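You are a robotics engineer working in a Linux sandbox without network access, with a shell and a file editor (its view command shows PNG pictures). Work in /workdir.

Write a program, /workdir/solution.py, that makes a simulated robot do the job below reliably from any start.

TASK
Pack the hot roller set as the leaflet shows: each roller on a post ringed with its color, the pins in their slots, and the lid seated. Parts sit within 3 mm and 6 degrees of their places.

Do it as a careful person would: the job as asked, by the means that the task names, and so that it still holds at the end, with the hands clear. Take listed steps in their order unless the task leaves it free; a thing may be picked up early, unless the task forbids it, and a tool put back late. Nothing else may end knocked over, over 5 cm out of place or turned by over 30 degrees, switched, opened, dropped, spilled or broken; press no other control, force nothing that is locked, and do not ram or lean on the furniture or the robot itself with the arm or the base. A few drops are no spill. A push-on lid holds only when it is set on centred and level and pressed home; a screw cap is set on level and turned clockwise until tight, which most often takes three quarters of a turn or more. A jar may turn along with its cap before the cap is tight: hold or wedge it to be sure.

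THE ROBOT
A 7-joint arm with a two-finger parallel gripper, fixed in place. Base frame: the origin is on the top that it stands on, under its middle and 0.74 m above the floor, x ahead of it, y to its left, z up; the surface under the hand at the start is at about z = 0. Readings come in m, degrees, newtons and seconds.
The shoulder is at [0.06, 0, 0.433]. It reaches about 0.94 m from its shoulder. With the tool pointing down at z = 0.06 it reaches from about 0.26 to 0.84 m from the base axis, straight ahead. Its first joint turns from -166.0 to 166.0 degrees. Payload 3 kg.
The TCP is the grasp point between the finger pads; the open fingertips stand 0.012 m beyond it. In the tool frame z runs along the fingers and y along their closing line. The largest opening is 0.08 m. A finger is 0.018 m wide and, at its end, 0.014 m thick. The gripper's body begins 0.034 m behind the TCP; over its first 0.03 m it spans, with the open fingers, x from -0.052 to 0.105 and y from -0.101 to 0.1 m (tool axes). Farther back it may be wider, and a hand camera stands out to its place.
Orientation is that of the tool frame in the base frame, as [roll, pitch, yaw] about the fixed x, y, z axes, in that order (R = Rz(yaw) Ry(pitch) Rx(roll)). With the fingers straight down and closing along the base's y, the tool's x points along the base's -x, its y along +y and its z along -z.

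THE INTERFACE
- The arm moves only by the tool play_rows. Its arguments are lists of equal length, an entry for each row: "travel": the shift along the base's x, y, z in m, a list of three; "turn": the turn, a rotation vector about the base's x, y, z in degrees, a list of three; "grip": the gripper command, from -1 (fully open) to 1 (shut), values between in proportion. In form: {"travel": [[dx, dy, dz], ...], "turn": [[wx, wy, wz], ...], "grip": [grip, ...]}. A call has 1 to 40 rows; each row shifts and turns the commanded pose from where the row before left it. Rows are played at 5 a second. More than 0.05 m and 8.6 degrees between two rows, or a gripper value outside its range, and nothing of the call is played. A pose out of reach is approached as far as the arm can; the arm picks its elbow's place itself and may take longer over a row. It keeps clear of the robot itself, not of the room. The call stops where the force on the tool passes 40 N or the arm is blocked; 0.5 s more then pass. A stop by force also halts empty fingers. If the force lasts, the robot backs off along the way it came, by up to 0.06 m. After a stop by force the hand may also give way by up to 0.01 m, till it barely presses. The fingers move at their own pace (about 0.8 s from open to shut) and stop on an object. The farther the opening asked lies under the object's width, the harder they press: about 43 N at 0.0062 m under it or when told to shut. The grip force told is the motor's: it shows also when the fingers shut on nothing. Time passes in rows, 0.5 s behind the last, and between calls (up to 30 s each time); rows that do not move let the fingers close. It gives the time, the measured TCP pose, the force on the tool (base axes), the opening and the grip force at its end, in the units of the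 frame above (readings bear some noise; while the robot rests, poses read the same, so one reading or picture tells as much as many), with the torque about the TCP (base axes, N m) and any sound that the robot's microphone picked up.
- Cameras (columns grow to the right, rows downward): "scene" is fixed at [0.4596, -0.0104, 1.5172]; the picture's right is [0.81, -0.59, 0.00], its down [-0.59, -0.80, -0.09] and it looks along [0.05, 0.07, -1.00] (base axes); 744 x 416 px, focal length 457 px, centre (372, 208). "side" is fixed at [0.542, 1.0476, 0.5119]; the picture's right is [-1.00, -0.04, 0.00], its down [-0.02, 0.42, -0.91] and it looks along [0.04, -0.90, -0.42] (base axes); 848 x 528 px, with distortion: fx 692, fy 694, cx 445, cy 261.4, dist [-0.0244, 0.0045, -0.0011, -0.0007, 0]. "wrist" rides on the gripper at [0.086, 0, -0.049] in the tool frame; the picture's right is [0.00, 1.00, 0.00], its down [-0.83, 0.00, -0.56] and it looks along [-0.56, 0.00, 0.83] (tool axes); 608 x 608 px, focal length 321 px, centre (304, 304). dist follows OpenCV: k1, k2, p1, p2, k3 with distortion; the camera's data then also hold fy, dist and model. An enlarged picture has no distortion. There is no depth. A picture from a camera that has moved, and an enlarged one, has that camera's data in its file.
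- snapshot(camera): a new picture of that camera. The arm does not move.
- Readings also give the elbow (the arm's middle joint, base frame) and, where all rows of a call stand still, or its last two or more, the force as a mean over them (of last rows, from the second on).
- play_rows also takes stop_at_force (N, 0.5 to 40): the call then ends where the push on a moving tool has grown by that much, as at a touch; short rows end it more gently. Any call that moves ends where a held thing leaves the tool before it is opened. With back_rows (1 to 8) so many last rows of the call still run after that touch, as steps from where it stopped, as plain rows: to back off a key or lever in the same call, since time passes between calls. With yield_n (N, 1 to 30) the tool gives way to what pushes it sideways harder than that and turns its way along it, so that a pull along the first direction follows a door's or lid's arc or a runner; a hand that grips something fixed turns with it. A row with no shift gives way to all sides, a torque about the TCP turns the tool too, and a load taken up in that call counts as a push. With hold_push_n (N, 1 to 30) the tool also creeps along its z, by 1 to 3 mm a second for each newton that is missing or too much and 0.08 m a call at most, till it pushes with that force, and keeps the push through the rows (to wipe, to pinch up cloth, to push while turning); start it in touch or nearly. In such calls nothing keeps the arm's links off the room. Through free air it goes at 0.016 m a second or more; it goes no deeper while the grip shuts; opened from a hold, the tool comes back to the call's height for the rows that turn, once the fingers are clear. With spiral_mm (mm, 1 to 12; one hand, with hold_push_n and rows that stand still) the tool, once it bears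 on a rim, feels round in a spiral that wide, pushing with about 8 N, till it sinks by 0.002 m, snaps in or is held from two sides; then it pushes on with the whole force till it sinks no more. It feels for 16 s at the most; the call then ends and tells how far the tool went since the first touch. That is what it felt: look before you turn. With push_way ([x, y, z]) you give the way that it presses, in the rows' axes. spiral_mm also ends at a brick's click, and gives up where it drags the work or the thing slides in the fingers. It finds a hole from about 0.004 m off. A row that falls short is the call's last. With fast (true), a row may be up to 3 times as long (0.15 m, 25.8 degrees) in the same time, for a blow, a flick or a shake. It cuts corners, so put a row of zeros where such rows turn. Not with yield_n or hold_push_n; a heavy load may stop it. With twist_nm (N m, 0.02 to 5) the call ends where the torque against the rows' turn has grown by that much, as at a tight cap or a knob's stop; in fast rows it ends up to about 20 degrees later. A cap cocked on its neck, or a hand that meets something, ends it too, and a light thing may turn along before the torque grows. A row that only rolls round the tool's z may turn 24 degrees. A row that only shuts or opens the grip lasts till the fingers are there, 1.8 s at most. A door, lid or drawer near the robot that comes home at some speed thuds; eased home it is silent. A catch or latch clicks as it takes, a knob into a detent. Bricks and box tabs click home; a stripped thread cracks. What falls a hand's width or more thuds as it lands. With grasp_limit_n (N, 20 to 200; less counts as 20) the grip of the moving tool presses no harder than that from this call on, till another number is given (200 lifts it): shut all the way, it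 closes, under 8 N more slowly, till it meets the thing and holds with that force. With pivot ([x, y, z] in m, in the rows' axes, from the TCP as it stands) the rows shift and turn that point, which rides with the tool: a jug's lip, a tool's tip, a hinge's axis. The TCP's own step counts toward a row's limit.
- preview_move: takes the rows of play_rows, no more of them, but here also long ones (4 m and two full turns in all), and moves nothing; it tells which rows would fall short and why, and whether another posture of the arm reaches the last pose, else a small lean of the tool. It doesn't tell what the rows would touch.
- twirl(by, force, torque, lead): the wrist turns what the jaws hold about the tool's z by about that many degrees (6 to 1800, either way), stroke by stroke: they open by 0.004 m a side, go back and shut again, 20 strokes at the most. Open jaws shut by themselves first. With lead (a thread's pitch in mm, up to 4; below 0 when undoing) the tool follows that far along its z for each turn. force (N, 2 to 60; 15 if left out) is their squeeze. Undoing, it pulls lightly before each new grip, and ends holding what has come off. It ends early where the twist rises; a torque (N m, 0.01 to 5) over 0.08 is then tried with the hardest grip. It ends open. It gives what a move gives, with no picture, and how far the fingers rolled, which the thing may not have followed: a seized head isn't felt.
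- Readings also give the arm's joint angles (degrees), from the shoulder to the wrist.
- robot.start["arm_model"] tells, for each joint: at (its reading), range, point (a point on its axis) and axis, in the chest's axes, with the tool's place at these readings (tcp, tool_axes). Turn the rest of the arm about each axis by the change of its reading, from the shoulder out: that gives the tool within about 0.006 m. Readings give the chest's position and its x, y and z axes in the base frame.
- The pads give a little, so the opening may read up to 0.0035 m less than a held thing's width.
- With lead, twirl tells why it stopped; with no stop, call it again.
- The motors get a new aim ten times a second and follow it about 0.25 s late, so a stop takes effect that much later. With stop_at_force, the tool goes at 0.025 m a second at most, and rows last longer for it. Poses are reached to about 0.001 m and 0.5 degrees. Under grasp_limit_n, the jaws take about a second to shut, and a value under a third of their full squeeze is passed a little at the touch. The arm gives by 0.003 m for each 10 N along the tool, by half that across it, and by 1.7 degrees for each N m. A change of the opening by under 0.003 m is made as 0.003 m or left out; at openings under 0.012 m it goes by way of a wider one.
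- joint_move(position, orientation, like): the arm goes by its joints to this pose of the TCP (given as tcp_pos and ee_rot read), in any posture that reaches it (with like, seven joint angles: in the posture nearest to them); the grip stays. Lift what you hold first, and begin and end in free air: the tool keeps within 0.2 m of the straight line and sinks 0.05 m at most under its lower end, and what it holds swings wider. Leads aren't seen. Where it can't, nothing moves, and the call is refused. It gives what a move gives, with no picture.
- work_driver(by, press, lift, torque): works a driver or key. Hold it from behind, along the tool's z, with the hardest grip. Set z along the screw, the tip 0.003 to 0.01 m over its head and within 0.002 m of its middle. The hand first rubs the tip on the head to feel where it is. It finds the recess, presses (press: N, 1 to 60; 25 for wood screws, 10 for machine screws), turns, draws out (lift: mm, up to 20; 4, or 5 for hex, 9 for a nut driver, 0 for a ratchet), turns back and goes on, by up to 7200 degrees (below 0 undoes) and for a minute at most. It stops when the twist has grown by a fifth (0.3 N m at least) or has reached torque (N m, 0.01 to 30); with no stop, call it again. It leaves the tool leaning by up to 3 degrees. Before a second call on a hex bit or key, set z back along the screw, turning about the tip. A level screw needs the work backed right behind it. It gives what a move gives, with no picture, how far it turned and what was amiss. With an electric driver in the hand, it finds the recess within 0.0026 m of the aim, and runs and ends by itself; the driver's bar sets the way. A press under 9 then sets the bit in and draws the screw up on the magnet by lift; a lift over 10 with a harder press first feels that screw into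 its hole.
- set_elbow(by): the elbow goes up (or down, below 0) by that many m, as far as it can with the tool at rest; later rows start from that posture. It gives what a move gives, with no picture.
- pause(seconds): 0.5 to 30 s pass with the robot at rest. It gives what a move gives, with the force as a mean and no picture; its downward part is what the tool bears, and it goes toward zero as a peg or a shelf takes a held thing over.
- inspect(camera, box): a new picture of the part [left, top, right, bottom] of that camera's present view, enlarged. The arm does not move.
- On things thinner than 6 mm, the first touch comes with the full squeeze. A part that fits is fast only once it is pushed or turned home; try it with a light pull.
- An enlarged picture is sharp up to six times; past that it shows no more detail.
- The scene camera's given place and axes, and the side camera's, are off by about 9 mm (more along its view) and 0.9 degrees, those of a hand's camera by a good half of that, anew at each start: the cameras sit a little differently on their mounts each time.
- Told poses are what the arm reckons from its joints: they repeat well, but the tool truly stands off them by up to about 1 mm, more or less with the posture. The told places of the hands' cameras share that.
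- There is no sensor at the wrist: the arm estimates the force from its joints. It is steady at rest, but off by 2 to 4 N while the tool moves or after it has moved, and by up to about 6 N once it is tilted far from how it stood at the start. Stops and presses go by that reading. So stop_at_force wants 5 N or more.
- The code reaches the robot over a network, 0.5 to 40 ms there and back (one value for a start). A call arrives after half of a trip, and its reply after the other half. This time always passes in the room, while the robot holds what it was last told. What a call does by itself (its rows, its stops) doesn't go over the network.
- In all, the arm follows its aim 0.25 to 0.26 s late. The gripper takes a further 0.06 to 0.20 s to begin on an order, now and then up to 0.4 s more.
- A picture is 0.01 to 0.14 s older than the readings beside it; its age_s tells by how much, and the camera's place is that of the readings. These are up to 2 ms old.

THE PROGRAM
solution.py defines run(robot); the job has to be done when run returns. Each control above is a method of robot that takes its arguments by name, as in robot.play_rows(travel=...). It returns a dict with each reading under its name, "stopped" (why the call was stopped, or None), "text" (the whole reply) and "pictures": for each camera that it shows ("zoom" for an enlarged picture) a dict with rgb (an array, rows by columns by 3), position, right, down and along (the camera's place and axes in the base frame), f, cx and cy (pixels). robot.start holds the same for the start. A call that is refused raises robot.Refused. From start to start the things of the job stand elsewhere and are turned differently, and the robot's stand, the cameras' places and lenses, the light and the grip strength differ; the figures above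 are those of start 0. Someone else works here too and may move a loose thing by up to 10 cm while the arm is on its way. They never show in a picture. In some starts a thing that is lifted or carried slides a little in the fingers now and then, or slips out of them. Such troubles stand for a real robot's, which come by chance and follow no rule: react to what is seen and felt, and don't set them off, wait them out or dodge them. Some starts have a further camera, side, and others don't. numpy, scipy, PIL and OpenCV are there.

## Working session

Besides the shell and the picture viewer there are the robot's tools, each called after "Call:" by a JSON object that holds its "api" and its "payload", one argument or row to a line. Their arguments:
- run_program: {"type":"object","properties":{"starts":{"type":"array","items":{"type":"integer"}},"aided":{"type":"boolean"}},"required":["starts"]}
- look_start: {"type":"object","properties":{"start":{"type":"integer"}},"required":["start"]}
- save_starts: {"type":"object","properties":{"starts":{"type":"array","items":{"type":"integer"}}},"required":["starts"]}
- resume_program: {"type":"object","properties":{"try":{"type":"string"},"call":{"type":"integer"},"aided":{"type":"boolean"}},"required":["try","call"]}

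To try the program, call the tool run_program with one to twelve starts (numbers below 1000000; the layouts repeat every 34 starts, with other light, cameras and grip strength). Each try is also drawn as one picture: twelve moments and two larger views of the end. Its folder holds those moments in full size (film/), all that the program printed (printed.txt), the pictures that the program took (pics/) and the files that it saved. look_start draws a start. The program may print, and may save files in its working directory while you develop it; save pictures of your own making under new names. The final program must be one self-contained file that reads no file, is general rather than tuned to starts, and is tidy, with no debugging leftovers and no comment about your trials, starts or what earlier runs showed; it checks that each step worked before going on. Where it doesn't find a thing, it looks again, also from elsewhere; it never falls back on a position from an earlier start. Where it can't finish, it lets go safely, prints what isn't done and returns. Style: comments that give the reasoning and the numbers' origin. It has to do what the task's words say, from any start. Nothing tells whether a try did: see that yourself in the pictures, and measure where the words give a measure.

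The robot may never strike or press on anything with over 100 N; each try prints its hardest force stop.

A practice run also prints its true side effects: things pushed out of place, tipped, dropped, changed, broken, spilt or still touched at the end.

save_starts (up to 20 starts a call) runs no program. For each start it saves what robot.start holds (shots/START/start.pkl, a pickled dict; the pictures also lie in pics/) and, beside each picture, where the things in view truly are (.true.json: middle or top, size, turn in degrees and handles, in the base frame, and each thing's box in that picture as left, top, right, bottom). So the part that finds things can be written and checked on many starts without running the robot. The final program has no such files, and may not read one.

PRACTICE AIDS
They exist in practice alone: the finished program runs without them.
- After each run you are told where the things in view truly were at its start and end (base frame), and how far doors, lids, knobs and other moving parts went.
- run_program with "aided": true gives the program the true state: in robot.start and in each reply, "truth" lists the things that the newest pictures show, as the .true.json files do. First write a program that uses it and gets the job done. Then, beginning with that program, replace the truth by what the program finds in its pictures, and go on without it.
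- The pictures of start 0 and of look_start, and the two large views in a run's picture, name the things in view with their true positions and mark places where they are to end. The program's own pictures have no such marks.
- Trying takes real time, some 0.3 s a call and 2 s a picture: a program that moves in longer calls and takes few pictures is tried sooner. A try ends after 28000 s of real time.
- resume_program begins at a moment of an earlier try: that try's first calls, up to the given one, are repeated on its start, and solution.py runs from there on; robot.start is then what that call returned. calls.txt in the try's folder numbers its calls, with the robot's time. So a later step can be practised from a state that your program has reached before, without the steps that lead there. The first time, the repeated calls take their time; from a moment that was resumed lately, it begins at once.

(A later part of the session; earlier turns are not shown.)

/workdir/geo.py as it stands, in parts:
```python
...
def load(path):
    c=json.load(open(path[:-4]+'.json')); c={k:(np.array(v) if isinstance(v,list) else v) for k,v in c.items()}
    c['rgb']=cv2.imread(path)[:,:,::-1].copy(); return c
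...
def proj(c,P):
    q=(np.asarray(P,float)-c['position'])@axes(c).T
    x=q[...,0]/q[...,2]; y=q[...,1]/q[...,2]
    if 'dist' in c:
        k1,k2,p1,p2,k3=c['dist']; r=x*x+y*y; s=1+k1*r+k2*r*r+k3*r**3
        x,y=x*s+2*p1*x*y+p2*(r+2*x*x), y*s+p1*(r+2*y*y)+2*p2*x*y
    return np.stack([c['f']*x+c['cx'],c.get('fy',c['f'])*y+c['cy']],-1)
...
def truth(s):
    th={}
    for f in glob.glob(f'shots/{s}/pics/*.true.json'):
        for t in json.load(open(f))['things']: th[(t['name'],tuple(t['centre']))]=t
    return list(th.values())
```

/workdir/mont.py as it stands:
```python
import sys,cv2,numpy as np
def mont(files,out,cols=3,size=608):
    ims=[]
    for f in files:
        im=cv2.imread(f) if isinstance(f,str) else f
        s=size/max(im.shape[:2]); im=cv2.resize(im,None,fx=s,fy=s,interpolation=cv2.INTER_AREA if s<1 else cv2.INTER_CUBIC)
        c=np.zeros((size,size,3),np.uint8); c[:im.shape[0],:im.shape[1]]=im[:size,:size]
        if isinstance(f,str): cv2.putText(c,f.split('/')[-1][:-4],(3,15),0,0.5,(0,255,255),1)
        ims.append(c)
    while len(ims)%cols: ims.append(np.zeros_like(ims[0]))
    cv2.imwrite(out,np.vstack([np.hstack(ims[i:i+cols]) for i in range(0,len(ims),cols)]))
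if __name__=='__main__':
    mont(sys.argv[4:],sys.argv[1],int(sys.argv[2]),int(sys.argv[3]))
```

```bash
cd /workdir
python3 mont.py pics/m.png 5 380 $(for s in 1 11 24 33; do ls runs/006_start$s/pics/*wrist.png | tail -n 5; done)
```

```text
(no output)
```

View /workdir/pics/m.png

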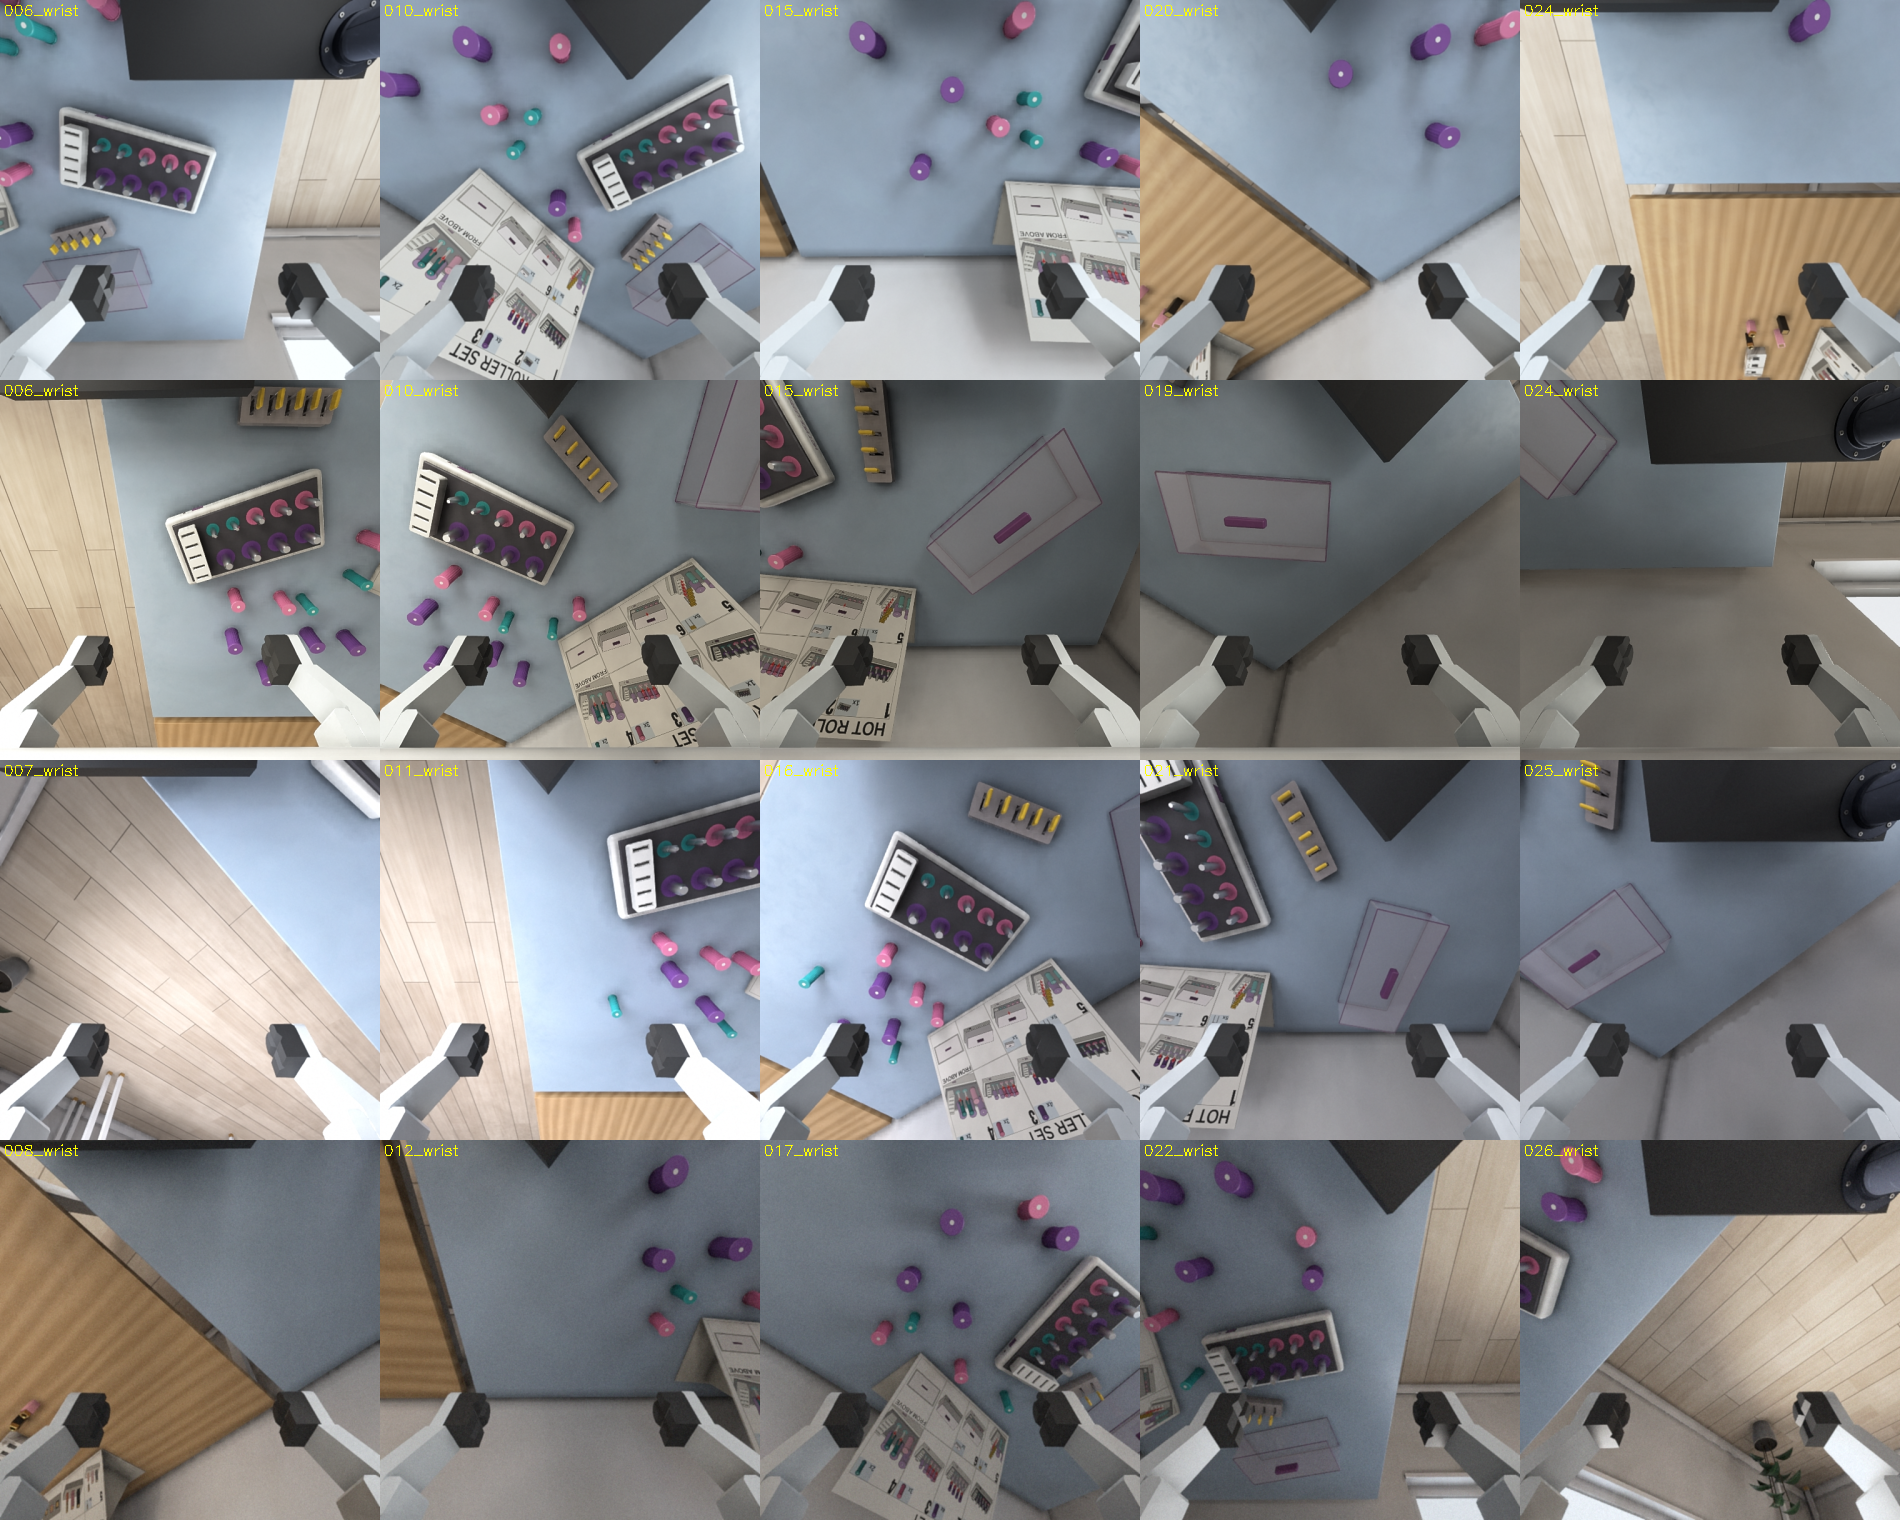

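```bash
cd /workdir; python3 - <<'E'
from geo import *
import collections
S=collections.defaultdict(list)
fs=[(int(f.split('start')[1].split('/')[0]),f) for f in glob.glob('runs/006_*/pics/*wrist.png')]+[(s,f'shots/{s}/pics/000_wrist.png') for s in range(34)]
for s,f in fs:
    c=load(f); im=cv2.GaussianBlur(c['rgb'].astype(np.float32),(0,0),0.8); hsv=cv2.cvtColor(im/255,cv2.COLOR_RGB2HSV)
    for t in truth(s):
        n=t['name']
        if 'heater' in n: continue
        p=np.array(t['centre']); p[2]=t['foot_top_z'][1]-0.006
        if ((p-c['position'])@c['along'])<0.05: continue
        u,v=proj(c,p)
        if not(15<u<590 and 15<v<385): continue
        r=int(max(4,0.012*c['f']/((p-c['position'])@c['along']))); u=int(u);v=int(v)
        pa=hsv[max(0,v-r):v+r,max(0,u-r):u+r].reshape(-1,3); k=np.argsort(-pa[:,1]*np.minimum(pa[:,2],.3))[:max(3,len(pa)//(3 if 'pin' not in n else 10))]
        h=pa[k,0]; h=np.where((h<20),h+360,h); S[n].append([np.median(h),np.median(pa[k,1]),np.median(pa[k,2])])
    m=(hsv[:380,:,0]>150)&(hsv[:380,:,0]<260)&(hsv[:380,:,2]>.2)
    if m.mean()>.3: S['table'].append(np.median(hsv[:380][m],0))
for n,v in S.items():
    v=np.array(v); print(n,len(v)); print(np.percentile(v,[0,2,10,50,90,98,100],axis=0).T.round(2))
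E
```

```text
large roller 126
[[3.2880e+02 3.2921e+02 3.3244e+02 3.3826e+02 3.4498e+02 3.4872e+02
  3.4992e+02]
 [3.4000e-01 3.9000e-01 4.0000e-01 4.3000e-01 4.8000e-01 5.1000e-01
  5.1000e-01]
 [3.7000e-01 4.1000e-01 5.2000e-01 7.0000e-01 8.5000e-01 9.3000e-01
  9.4000e-01]]
small roller 74
[[169.6  169.85 174.61 178.46 181.23 184.77 184.78]
 [  0.52   0.55   0.58   0.62   0.67   0.68   0.69]
 [  0.3    0.33   0.37   0.5    0.6    0.87   0.89]]
table 101
[[1.7778e+02 1.8032e+02 1.9794e+02 2.1093e+02 2.1754e+02 2.3105e+02
  2.3449e+02]
 [3.0000e-02 5.0000e-02 5.0000e-02 1.3000e-01 1.9000e-01 2.0000e-01
  2.2000e-01]
 [3.0000e-01 3.4000e-01 4.1000e-01 5.3000e-01 6.8000e-01 8.8000e-01
  9.1000e-01]]
roller pin 199
[[40.2  41.13 41.96 44.76 47.22 49.89 52.83]
 [ 0.56  0.6   0.65  0.74  0.79  0.81  0.82]
 [ 0.38  0.4   0.49  0.66  0.78  0.87  1.  ]]
roller lid 9
[[2.9766e+02 2.9799e+02 2.9932e+02 3.0898e+02 3.1640e+02 3.1676e+02
  3.1685e+02]
 [3.9000e-01 3.9000e-01 4.0000e-01 4.2000e-01 4.4000e-01 4.4000e-01
  4.4000e-01]
 [2.3000e-01 2.3000e-01 2.4000e-01 3.1000e-01 3.7000e-01 4.0000e-01
  4.0000e-01]]
jumbo roller 130
[[269.64 272.12 275.9  280.69 295.32 298.62 305.11]
 [  0.33   0.35   0.39   0.44   0.48   0.51   0.53]
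 [  0.32   0.34   0.38   0.47   0.6    0.7    0.74]]
```

```bash
cd /workdir && ls && cat geo.py lib0.py mont.py && cat ba.py && cat solution.py
```

```text
ba.py
geo.py
lib0.py
mont.py
pics
runs
shots
solution.py
start0
summ.py
import numpy as np, cv2, json, pickle, glob
def load(path):
    c=json.load(open(path[:-4]+'.json')); c={k:(np.array(v) if isinstance(v,list) else v) for k,v in c.items()}
    c['rgb']=cv2.imread(path)[:,:,::-1].copy(); return c
def axes(c):
    M=np.array([c['right'],c['down'],c['along']]); u,_,vt=np.linalg.svd(M); return u@vt
def proj(c,P):
    q=(np.asarray(P,float)-c['position'])@axes(c).T
    x=q[...,0]/q[...,2]; y=q[...,1]/q[...,2]
    if 'dist' in c:
        k1,k2,p1,p2,k3=c['dist']; r=x*x+y*y; s=1+k1*r+k2*r*r+k3*r**3
        x,y=x*s+2*p1*x*y+p2*(r+2*x*x), y*s+p1*(r+2*y*y)+2*p2*x*y
    return np.stack([c['f']*x+c['cx'],c.get('fy',c['f'])*y+c['cy']],-1)
def ray(c,uv):
    uv=np.asarray(uv,float)
    d=np.stack([(uv[...,0]-c['cx'])/c['f'],(uv[...,1]-c['cy'])/c.get('fy',c['f']),np.ones(uv.shape[:-1])],-1)@axes(c)
    return d/np.linalg.norm(d,axis=-1,keepdims=True)
def hit(c,uv,z):
    d=ray(c,uv); return c['position']+d*((z-c['position'][2])/d[...,2])[...,None]
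def tri(obs):
    A=np.zeros((3,3));b=np.zeros(3)
    for c,uv in obs:
        d=ray(c,uv); M=np.eye(3)-np.outer(d,d); A+=M; b+=M@c['position']
    return np.linalg.solve(A,b)
def ortho(c,z,x0,x1,y0,y1,res,T=None):
    X,Y=np.meshgrid(np.arange(x0,x1,res),np.arange(y1,y0,-res))
    P=np.stack([X,Y,np.full_like(X,z)],-1)
    if T is not None:
        a=np.radians(T[2]); P=P@np.array([[np.cos(a),np.sin(a),0],[-np.sin(a),np.cos(a),0],[0,0,1]])+[T[0],T[1],0]
    uv=(proj(c,P)-0.5).astype(np.float32)
    return cv2.remap(c['rgb'],uv[...,0],uv[...,1],cv2.INTER_LINEAR)
def truth(s):
    th={}
    for f in glob.glob(f'shots/{s}/pics/*.true.json'):
        for t in json.load(open(f))['things']: th[(t['name'],tuple(t['centre']))]=t
    return list(th.values())
import numpy as np, pickle
from scipy.spatial.transform import Rotation as Rot
def down(yaw):
    # yaw: direction the camera looks toward (tool -x)
    return Rot.from_euler('z',yaw,degrees=True)*Rot.from_euler('xyz',[180,0,180],degrees=True)
class A:
    def __init__(s,robot):
        s.r=robot; s.last=robot.start; s.p=np.array(robot.start['tcp_pos']); s.R=Rot.from_euler('xyz',robot.start['ee_rot'],degrees=True); s.g=-1
    def go(s,p,R=None,g=None,step=0.04,**k):
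        R=R or s.R
        if g is not None: s.g=g
        d=np.array(p)-s.p; w=(R*s.R.inv()).as_rotvec(degrees=True)
        n=int(max(1,np.ceil(np.linalg.norm(d)/step),np.ceil(np.linalg.norm(w)/8)))
        o=s.r.play_rows(travel=[list(d/n)]*n,turn=[list(w/n)]*n,grip=[s.g]*n,**k)
        s.p=np.array(p,float); s.R=R; s.last=o
        return o
def ori(yaw,tilt=0):
    return Rot.from_euler('z',yaw,degrees=True)*Rot.from_euler('y',tilt,degrees=True)*Rot.from_euler('xyz',[180,0,180],degrees=True)
def look(a,target,yaw,tilt,dist):
    R=ori(yaw,tilt); M=R.as_matrix()
    along=M@np.array([-0.5618,0,0.8273]); cam=np.array(target)-along*dist+M@np.array([0.8273,0,0.5618])*0.1*dist*1.5*-1
    a.go(cam-M@np.array([0.0866,0,-0.0492]),R)
    return a.r.play_rows(travel=[[0,0,0]],turn=[[0,0,0]],grip=[a.g])
def box(c,P,half):
    import numpy as np
    q=np.array([c['right'],c['down'],c['along']])@(np.array(P)-c['position'])
    u=c['f']*q[0]/q[2]+c['cx']; v=c['f']*q[1]/q[2]+c['cy']; h=half*c['f']/q[2]
    H,W=c['rgb'].shape[:2]
    return [int(max(0,u-h*W/H)),int(max(0,v-h)),int(min(W,u+h*W/H)),int(min(H,v+h))]
import sys,cv2,numpy as np
def mont(files,out,cols=3,size=608):
    ims=[]
    for f in files:
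        im=cv2.imread(f) if isinstance(f,str) else f
        s=size/max(im.shape[:2]); im=cv2.resize(im,None,fx=s,fy=s,interpolation=cv2.INTER_AREA if s<1 else cv2.INTER_CUBIC)
        c=np.zeros((size,size,3),np.uint8); c[:im.shape[0],:im.shape[1]]=im[:size,:size]
        if isinstance(f,str): cv2.putText(c,f.split('/')[-1][:-4],(3,15),0,0.5,(0,255,255),1)
        ims.append(c)
    while len(ims)%cols: ims.append(np.zeros_like(ims[0]))
    cv2.imwrite(out,np.vstack([np.hstack(ims[i:i+cols]) for i in range(0,len(ims),cols)]))
if __name__=='__main__':
    mont(sys.argv[4:],sys.argv[1],int(sys.argv[2]),int(sys.argv[3]))
from geo import load
import numpy as np, cv2, glob, sys
from scipy.spatial.transform import Rotation as Rot
from scipy.optimize import least_squares
from scipy.ndimage import map_coordinates, gaussian_filter1d
def campose(c,m):
    M=np.array([c['right'],c['down'],c['along']]).T; u,_,vt=np.linalg.svd(M); M=u@vt
    return c['position']+M@m[:3], M@Rot.from_rotvec(m[3:]).as_matrix()
def proj(c,m,P):
    p,M=campose(c,m); q=(P-p)@M
    return q[...,:2]/q[...,2:]*c['f']+[c['cx'],c['cy']]
def place(h,P):
    return P@Rot.from_euler('z',h[2]).as_matrix().T+[h[0],h[1],0]
def circle(x,y,z,r,n):
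    a=np.linspace(0,2*np.pi,n,endpoint=False); N=np.c_[np.cos(a),np.sin(a),0*a]
    return N*r+[x,y,z],N
def rect(x,y,z,a,b,na,nb,f=0.9):
    P=[];N=[]
    for s in(-1,1):
        for t in np.linspace(-f,f,na): P.append([x+t*a,y+s*b,z]);N.append([0,s,0])
        for t in np.linspace(-f,f,nb) if nb>1 else [0]: P.append([x+s*a,y+t*b,z]);N.append([s,0,0])
    return np.array(P),np.array(N,float)
def hidden(P,cam,cyl):
    out=np.zeros(len(P),bool)
    for x,y,r,z in cyl:
        t1=np.clip((z-P[:,2])/(cam[2]-P[:,2]),0,1); d=cam[:2]-P[:,:2]; e=[x,y]-P[:,:2]
        t=np.clip((d*e).sum(1)/(d*d).sum(1),0,t1); out|=(np.linalg.norm(d*t[:,None]-e,axis=1)<r)&(P[:,2]<z-0.002)
    return out
def search(c,m,P,N,W,rng):
    uv=proj(c,m,P); T=np.cross([0,0,1.],N); t=proj(c,m,P+1e-4*T)-uv; t/=np.linalg.norm(t,axis=1)[:,None]
    n=np.c_[t[:,1],-t[:,0]]; n*=np.sign(((proj(c,m,P+1e-4*N)-uv)*n).sum(1))[:,None]
    s=np.arange(-rng,rng+.01,.5); prof=0
    for o in(-1,0,1):
        q=uv[:,None]+s[None,:,None]*n[:,None]+o*t[:,None]-0.5
        prof=prof+(cv2.remap(c['rgb'].astype(np.float32),q[...,0].astype(np.float32),q[...,1].astype(np.float32),cv2.INTER_LINEAR,borderMode=cv2.BORDER_REPLICATE)*W[:,None]).sum(2)/3
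    g=-gaussian_filter1d(prof,1.6,axis=1,order=1,mode='nearest')*2
    k=np.clip(g.argmax(1),1,len(s)-2); i=np.arange(len(P)); a,b,d=g[i,k-1],g[i,k],g[i,k+1]
    off=s[k]+0.5*np.clip((a-d)/(2*(a-2*b+d)-1e-9),-1,1)
    ok=(b>3)&(g.argmax(1)==k)&(uv>8).all(1)&(uv[:,0]<600)&(uv[:,1]<(385 if c['f']<400 else 600))
    return uv+off[:,None]*n,n,ok
D=dict(zd=0.04,zb=0.034,dx=0.141,dy=0.068,jx=-0.110,jp=0.056,jy=0.032,lx=-0.114,lp=0.048,ly=-0.035,sx=0.026,sp=0.041,sy=-0.035,rj=.0205,rl=.017,rs=.013,zt=0.092,tj=0.0065,tl=0.0045,ts=0.003,bx=0.118,by=0.0,bz=0.07,bp=0.024,sa=0.013,sb=0.003,ba=0.018,bb=0.058,bx2=0.118)
def model(d,camloc):
    E=[]
    posts=[(d['jx']+i*d['jp'],d['jy'],'j') for i in range(4)]+[(d['lx']+i*d['lp'],d['ly'],'l') for i in range(3)]+[(d['sx']+i*d['sp'],d['sy'],'s') for i in range(2)]
    for x,y,k in posts:
        E.append((*circle(x,y,d['zd'],d['r'+k],28),dict(j=[.4,-1,.7],l=[1,-.8,0],s=[-1,.6,.5])[k],'ring'))
        E.append((*circle(x,y,d['zt'],d['t'+k],12),[.33,.33,.33],'top'))
    P,N=rect(0,0,d['zd'],d['dx'],d['dy'],40,20); near=((camloc-P)*N).sum(1)>0; P[near,2]=d['zb']; E.append((P,N,[-.33]*3,'deck'))
    for i in range(5): E.append((*rect(d['bx'],d['by']+(i-2)*d['bp'],d['bz'],d['sa'],d['sb'],7,1,0.75),[-.33]*3,'slot'))
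    E.append((*rect(d['bx2'],d['by'],d['bz'],d['ba'],d['bb'],4,12,0.7),[.33]*3,'block'))
    cyl=[(x,y,dict(j=.012,l=.010,s=.007)[k],0.092) for x,y,k in posts]+[(0.118,y,0.024,d['bz']) for y in np.linspace(-.045,.045,5)]
    return np.vstack([e[0] for e in E]),np.vstack([e[1] for e in E]),np.vstack([np.tile(e[2],(len(e[0]),1)) for e in E]),np.concatenate([[e[3]]*len(e[0]) for e in E]),cyl
if __name__=='__main__':
    cs=[load(f) for f in sorted(glob.glob(sys.argv[1]+'/pics/*_wrist.png'))[1:]]
    keys=list(D); x=np.r_[np.zeros(6),0.527,0.205,np.radians(138),[D[k] for k in keys]]; x0=x.copy()
    for it,rng in enumerate((10,8,5,4,3,3,2.5)):
        d=dict(zip(keys,x[9:])); obs=[]
        for c in cs:
            cl=(campose(c,x[:6])[0]-[x[6],x[7],0])@Rot.from_euler('z',x[8]).as_matrix()
            P,N,W,tag,cyl=model(d,cl); R=Rot.from_euler('z',x[8]).as_matrix()
            q,n,ok=search(c,x[:6],place(x[6:9],P),N@R.T,W,rng); ok&=~hidden(P,cl,cyl)
            if it<2: ok&=(tag=='ring')|(tag=='deck')
            obs.append((c,cl,q,n,ok))
        def f(x):
            d=dict(zip(keys,x[9:]))
            return np.concatenate([((proj(c,x[:6],place(x[6:9],model(d,cl)[0]))-q)*n).sum(1)[ok] for c,cl,q,n,ok in obs]+[(x[9:]-x0[9:])*(2000 if it<2 else 50)])
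        r=least_squares(f,x,loss='cauchy',f_scale=max(.3,rng/6),x_scale=0.001,max_nfev=15); x=r.x
    print('mount',x[:3]*1000,np.degrees(x[3:6]),'heater',x[6:8],np.degrees(x[8]))
    print({k:round(v*1000,2) for k,v in zip(keys,x[9:].tolist())})
    d=dict(zip(keys,x[9:]))
    for c,cl,q,n,ok in obs:
        e=((proj(c,x[:6],place(x[6:9],model(d,cl)[0]))-q)*n).sum(1)
        print({t:(int((ok&(tag==t)).sum()),round(float(np.median(abs(e[ok&(tag==t)]))),2)) for t in sorted(set(tag.tolist()))})
    ims=[]
    for c,cl,q,n,ok in obs[:4]:
        im=cv2.resize(c['rgb'][:420,:,::-1],None,fx=1.5,fy=1.5)
        for p in proj(c,x[:6],place(x[6:9],model(d,cl)[0]))[ok]: cv2.circle(im,(int(p[0]*1.5),int(p[1]*1.5)),1,(0,255,0),-1)
        ims.append(im)
    cv2.imwrite('pics/m.png',np.vstack([np.hstack(ims[:2]),np.hstack(ims[2:])]))
import numpy as np, pickle
from scipy.spatial.transform import Rotation as Rot
def down(yaw):
    # yaw: direction the camera looks toward (tool -x)
    return Rot.from_euler('z',yaw,degrees=True)*Rot.from_euler('xyz',[180,0,180],degrees=True)
class A:
    def __init__(s,robot):
        s.r=robot; s.last=robot.start; s.p=np.array(robot.start['tcp_pos']); s.R=Rot.from_euler('xyz',robot.start['ee_rot'],degrees=True); s.g=-1
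    def go(s,p,R=None,g=None,step=0.04,**k):
        R=R or s.R
        if g is not None: s.g=g
        d=np.array(p)-s.p; w=(R*s.R.inv()).as_rotvec(degrees=True)
        n=int(max(1,np.ceil(np.linalg.norm(d)/step),np.ceil(np.linalg.norm(w)/8)))
        o=s.r.play_rows(travel=[list(d/n)]*n,turn=[list(w/n)]*n,grip=[s.g]*n,**k)
        s.p=np.array(p,float); s.R=R; s.last=o
        return o
def ori(yaw,tilt=0):
    return Rot.from_euler('z',yaw,degrees=True)*Rot.from_euler('y',tilt,degrees=True)*Rot.from_euler('xyz',[180,0,180],degrees=True)
def look(a,target,yaw,tilt,dist):
    R=ori(yaw,tilt); M=R.as_matrix()
    along=M@np.array([-0.5618,0,0.8273]); cam=np.array(target)-along*dist+M@np.array([0.8273,0,0.5618])*0.1*dist*1.5*-1
    a.go(cam-M@np.array([0.0866,0,-0.0492]),R)
    return a.r.play_rows(travel=[[0,0,0]],turn=[[0,0,0]],grip=[a.g])
def box(c,P,half):
    import numpy as np
    q=np.array([c['right'],c['down'],c['along']])@(np.array(P)-c['position'])
    u=c['f']*q[0]/q[2]+c['cx']; v=c['f']*q[1]/q[2]+c['cy']; h=half*c['f']/q[2]
    H,W=c['rgb'].shape[:2]
    return [int(max(0,u-h*W/H)),int(max(0,v-h)),int(min(W,u+h*W/H)),int(min(H,v+h))]
def run(robot):
    a=A(robot)
    def rest(n=2,**k): return robot.play_rows(travel=[[0,0,0]]*n,turn=[[0,0,0]]*n,grip=[a.g]*n,**k)
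    def pol(r,az,z): return [0.06+r*np.cos(np.radians(az)),r*np.sin(np.radians(az)),z]
    az0=np.degrees(np.arctan2(a.p[1],a.p[0]-0.06))
    a.go([a.p[0],a.p[1],0.38]); a.go(pol(0.31,az0,0.38),ori(az0,8))
    azs=[-90,-45,0,45,90]
    if az0>0: azs=azs[::-1]
    cur=az0
    for az in azs:
        for t in np.linspace(cur,az,int(abs(az-cur)/25)+2)[1:]: o=a.go(pol(0.31,t,0.38),ori(t,8))
        cur=az; o=rest(1); print(o['tcp_pos'],o['ee_rot'],o['joint angles'],o['elbow'],o['stopped']); robot.snapshot(camera='wrist')
```

View /workdir/start0/pics/000_scene.png

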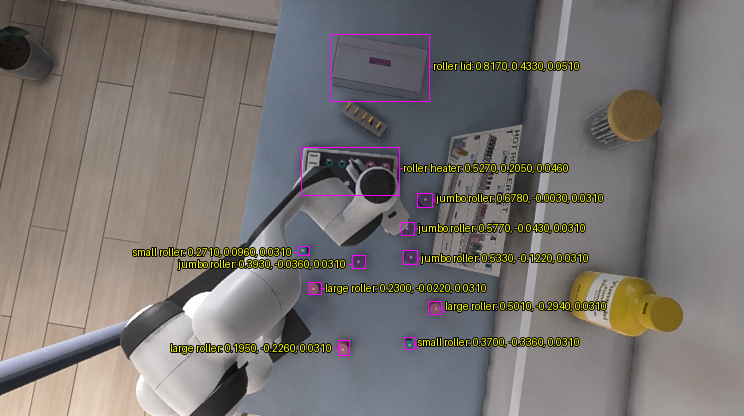

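View /workdir/start0/pics/000_wrist.png

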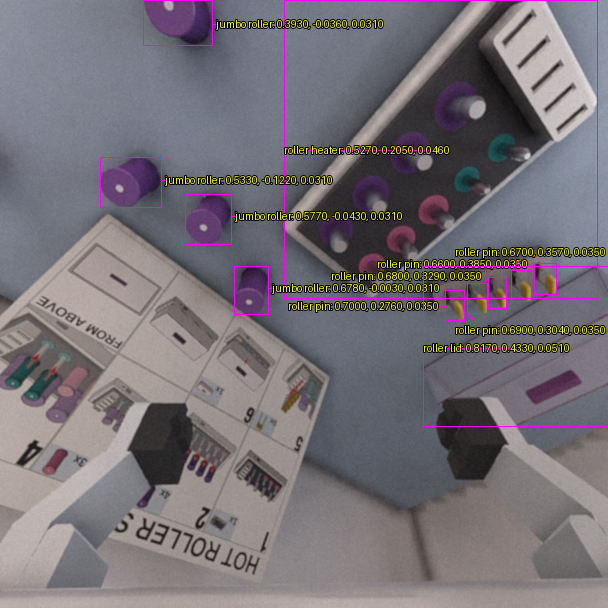

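```bash
cd /workdir && ls runs runs/003_start0/pics runs/005_start0/pics runs/004_start0/pics pics; cat shots/0/pics/000_wrist.true.json | head -c 3000; python3 -c "
import pickle
s=pickle.load(open('shots/0/start.pkl','rb'))
print(s.keys()); print(s['arm_model'])
"
```

```text
pics:
m.png
scenes0.png
scenes1.png
scenes2.png

runs:
003_start0
004_start0
005_start0
006_start1
006_start11
006_start14
006_start19
006_start2
006_start24
006_start26
006_start27
006_start3
006_start33
006_start6
006_start9

runs/003_start0/pics:
000_scene.json
000_scene.png
000_side.json
000_side.png
000_wrist.json
000_wrist.png
001_zoom.json
001_zoom.png
003_wrist.json
003_wrist.png
005_wrist.json
005_wrist.png
006_zoom.json
006_zoom.png
008_wrist.json
008_wrist.png
009_zoom.json
009_zoom.png
012_wrist.json
012_wrist.png
013_zoom.json
013_zoom.png
015_wrist.json
015_wrist.png
018_wrist.json
018_wrist.png
020_wrist.json
020_wrist.png

runs/004_start0/pics:
000_scene.json
000_scene.png
000_side.json
000_side.png
000_wrist.json
000_wrist.png
004_zoom.json
004_zoom.png
009_zoom.json
009_zoom.png
013_zoom.json
013_zoom.png
018_zoom.json
018_zoom.png
022_wrist.json
022_wrist.png
025_wrist.json
025_wrist.png
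029_wrist.json
029_wrist.png
032_wrist.json
032_wrist.png
036_wrist.json
036_wrist.png
039_wrist.json
039_wrist.png
043_wrist.json
043_wrist.png

runs/005_start0/pics:
000_scene.json
000_scene.png
000_side.json
000_side.png
000_wrist.json
000_wrist.png
013_wrist.json
013_wrist.png
015_wrist.json
015_wrist.png
020_wrist.json
020_wrist.png
024_wrist.json
024_wrist.png
031_wrist.json
031_wrist.png
035_wrist.json
035_wrist.png
039_wrist.json
039_wrist.png
040_zoom.json
040_zoom.png
043_wrist.json
043_wrist.png
046_wrist.json
046_wrist.png
050_wrist.json
050_wrist.png
054_wrist.json
054_wrist.png
055_zoom.json
055_zoom.png
056_zoom.json
056_zoom.png
065_wrist.json
065_wrist.png
066_zoom.json
066_zoom.png
{"time_s": 0.0, "things": [{"name": "roller heater", "centre": [0.527, 0.205, 0.046], "size": [0.31, 0.16, 0.092], "yaw": 138.0, "tilt": 0, "foot_top_z": [0.0, 0.092], "box": [284, 0, 597, 298]}, {"name": "jumbo roller", "centre": [0.533, -0.122, 0.031], "size": [0.04, 0.04, 0.062], "yaw": -173.0, "tilt": 0, "foot_top_z": [0.0, 0.062], "box": [100, 157, 161, 207]}, {"name": "jumbo roller", "centre": [0.678, -0.003, 0.031], "size": [0.04, 0.04, 0.062], "yaw": 80.0, "tilt": 0, "foot_top_z": [0.0, 0.062], "box": [234, 266, 268, 314]}, {"name": "jumbo roller", "centre": [0.577, -0.043, 0.031], "size": [0.04, 0.04, 0.062], "yaw": -25.0, "tilt": 0, "foot_top_z": [0.0, 0.062], "box": [185, 194, 231, 244]}, {"name": "jumbo roller", "centre": [0.393, -0.036, 0.031], "size": [0.04, 0.04, 0.062], "yaw": -174.0, "tilt": 0, "foot_top_z": [0.0, 0.062], "box": [143, 0, 212, 45]}, {"name": "large roller", "centre": [0.501, -0.294, 0.031], "size": [0.033, 0.033, 0.062], "yaw": -152.0, "tilt": 0, "foot_top_z": [0.0, 0.062]}, {"name": "large roller", "centre": [0.195, -0.226, 0.031], "size": [0.033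, 0.033, 0.062], "yaw": 10.0, "tilt": 0, "foot_top_z": [0.0, 0.062]}, {"name": "large roller", "centre": [0.23, -0.022, 0.031], "size": [0.033, 0.033, 0.062], "yaw": -23.0, "tilt": 0, "foot_top_z": [0.0, 0.062]}, {"name": "small roller", "centre": [0.271, 0.096, 0.031], "size": [0.026, 0.026, 0.062], "yaw": 64.0, "tilt": 0, "foot_top_z": [0.0, 0.062]}, {"name": "small roller", "centre": [0.37, -0.336, 0.031], "size": [0.026, 0.026, 0.062], "yaw": 129.0, "tilt": 0, "foot_top_z": [0.0, 0.062]}, {"name": "roller pin", "centre": [0.66, 0.385, 0.035], "size": [0.023, 0.006, 0.062], "yaw": -160.0, "tilt": 3, "foot_top_z": [0.004, 0.066], "box": [534, 263, 556, 294]}, {"name": "roller pin", "centre": [0.67, 0.357, 0.035], "size": [0.023, 0.006, 0.062], "yaw": -160.0, "tilt": 3, "foot_top_z": [0.004, 0.066], "box": [511, 270, 531, 301]}, {"name": "roller pin", "centre": [0.68, 0.329, 0.035], "size": [0.023, 0.006, 0.062], "yaw": -160.0, "tilt": 3, "foot_top_z": [0.004, 0.066], "box": [488, 277, 506, 308]}, {"name": "roller pin", "centre": [0.69, 0.304, 0.035], "size": [0.023, 0.006, 0.062], "yaw": -160.0, "tilt": 3, "foot_top_z": [0.004, 0.066], "box": [467, 283, 487, 313]}, {"name": "roller pin", "centre": [0.7, 0.276, 0.035], "size": [0.023, 0.006, 0.062], "yaw": -160.0, "tilt": 3, "foot_top_z": [0.004, 0.066], "box": [445, 290, 464, 320]}, {"name": "roller lid", "centre": [0.817, 0.433, 0.051], "size": [0.29, 0.144, 0.101], "yaw": 134.0, "tilt": 0, "foot_top_z": [0.0, 0.101], "box": [423, 266, 608, 426]}]}dict_keys(['stopped', 'text', 'time_s', 'tcp_pos', 'ee_rot', 'wrist_force', 'torque', 'finger_gap', 'grip_force', 'joint angles', 'elbow', 'chest position', 'chest axes', 'pictures', 'arm_model'])
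{'at': [4.11, -6.1, 4.32, 137.79, 0.61, 48.26, 8.01], 'range': [[-164.0, 164.0], [-99.0, 99.0], [-164.0, 164.0], [6.0, 174.0], [-164.0, 164.0], [-33.0, 179.0], [-209.0, 119.0]], 'point': [[0.06, 0.0, 0.0], [0.06, 0.0, 0.0], [0.0265, -0.0024, 0.3142], [0.1076, 0.0097, 0.323], [0.4458, 0.058, 0.1291], [0.4458, 0.058, 0.1291], [0.533, 0.0703, 0.0222]], 'axis': [[0.0, 0.0, 1.0], [-0.0717, 0.9974, 0.0], [-0.106, -0.0076, 0.9943], [-0.1462, 0.9892, -0.008], [0.7394, 0.1039, -0.6652], [-0.1392, 0.9903, -0.0001], [0.0007, 0.0, -1.0]], 'slides': [False, False, False, False, False, False, False], 'tcp': [0.5331, 0.0703, -0.0778], 'tool_axes': [[-1.0, 0.0002, -0.0007], [0.0002, 1.0, 0.0], [0.0007, 0.0, -1.0]]}
```

```bash
cd /workdir && python3 mont.py pics/m.png 3 600 runs/003_start0/pics/{001_zoom,006_zoom,009_zoom,013_zoom,015_wrist,018_wrist}.png && python3 mont.py pics/m2.png 3 600 runs/005_start0/pics/{015_wrist,024_wrist,035_wrist,039_wrist,046_wrist,054_wrist}.png
```

```text
(no output)
```

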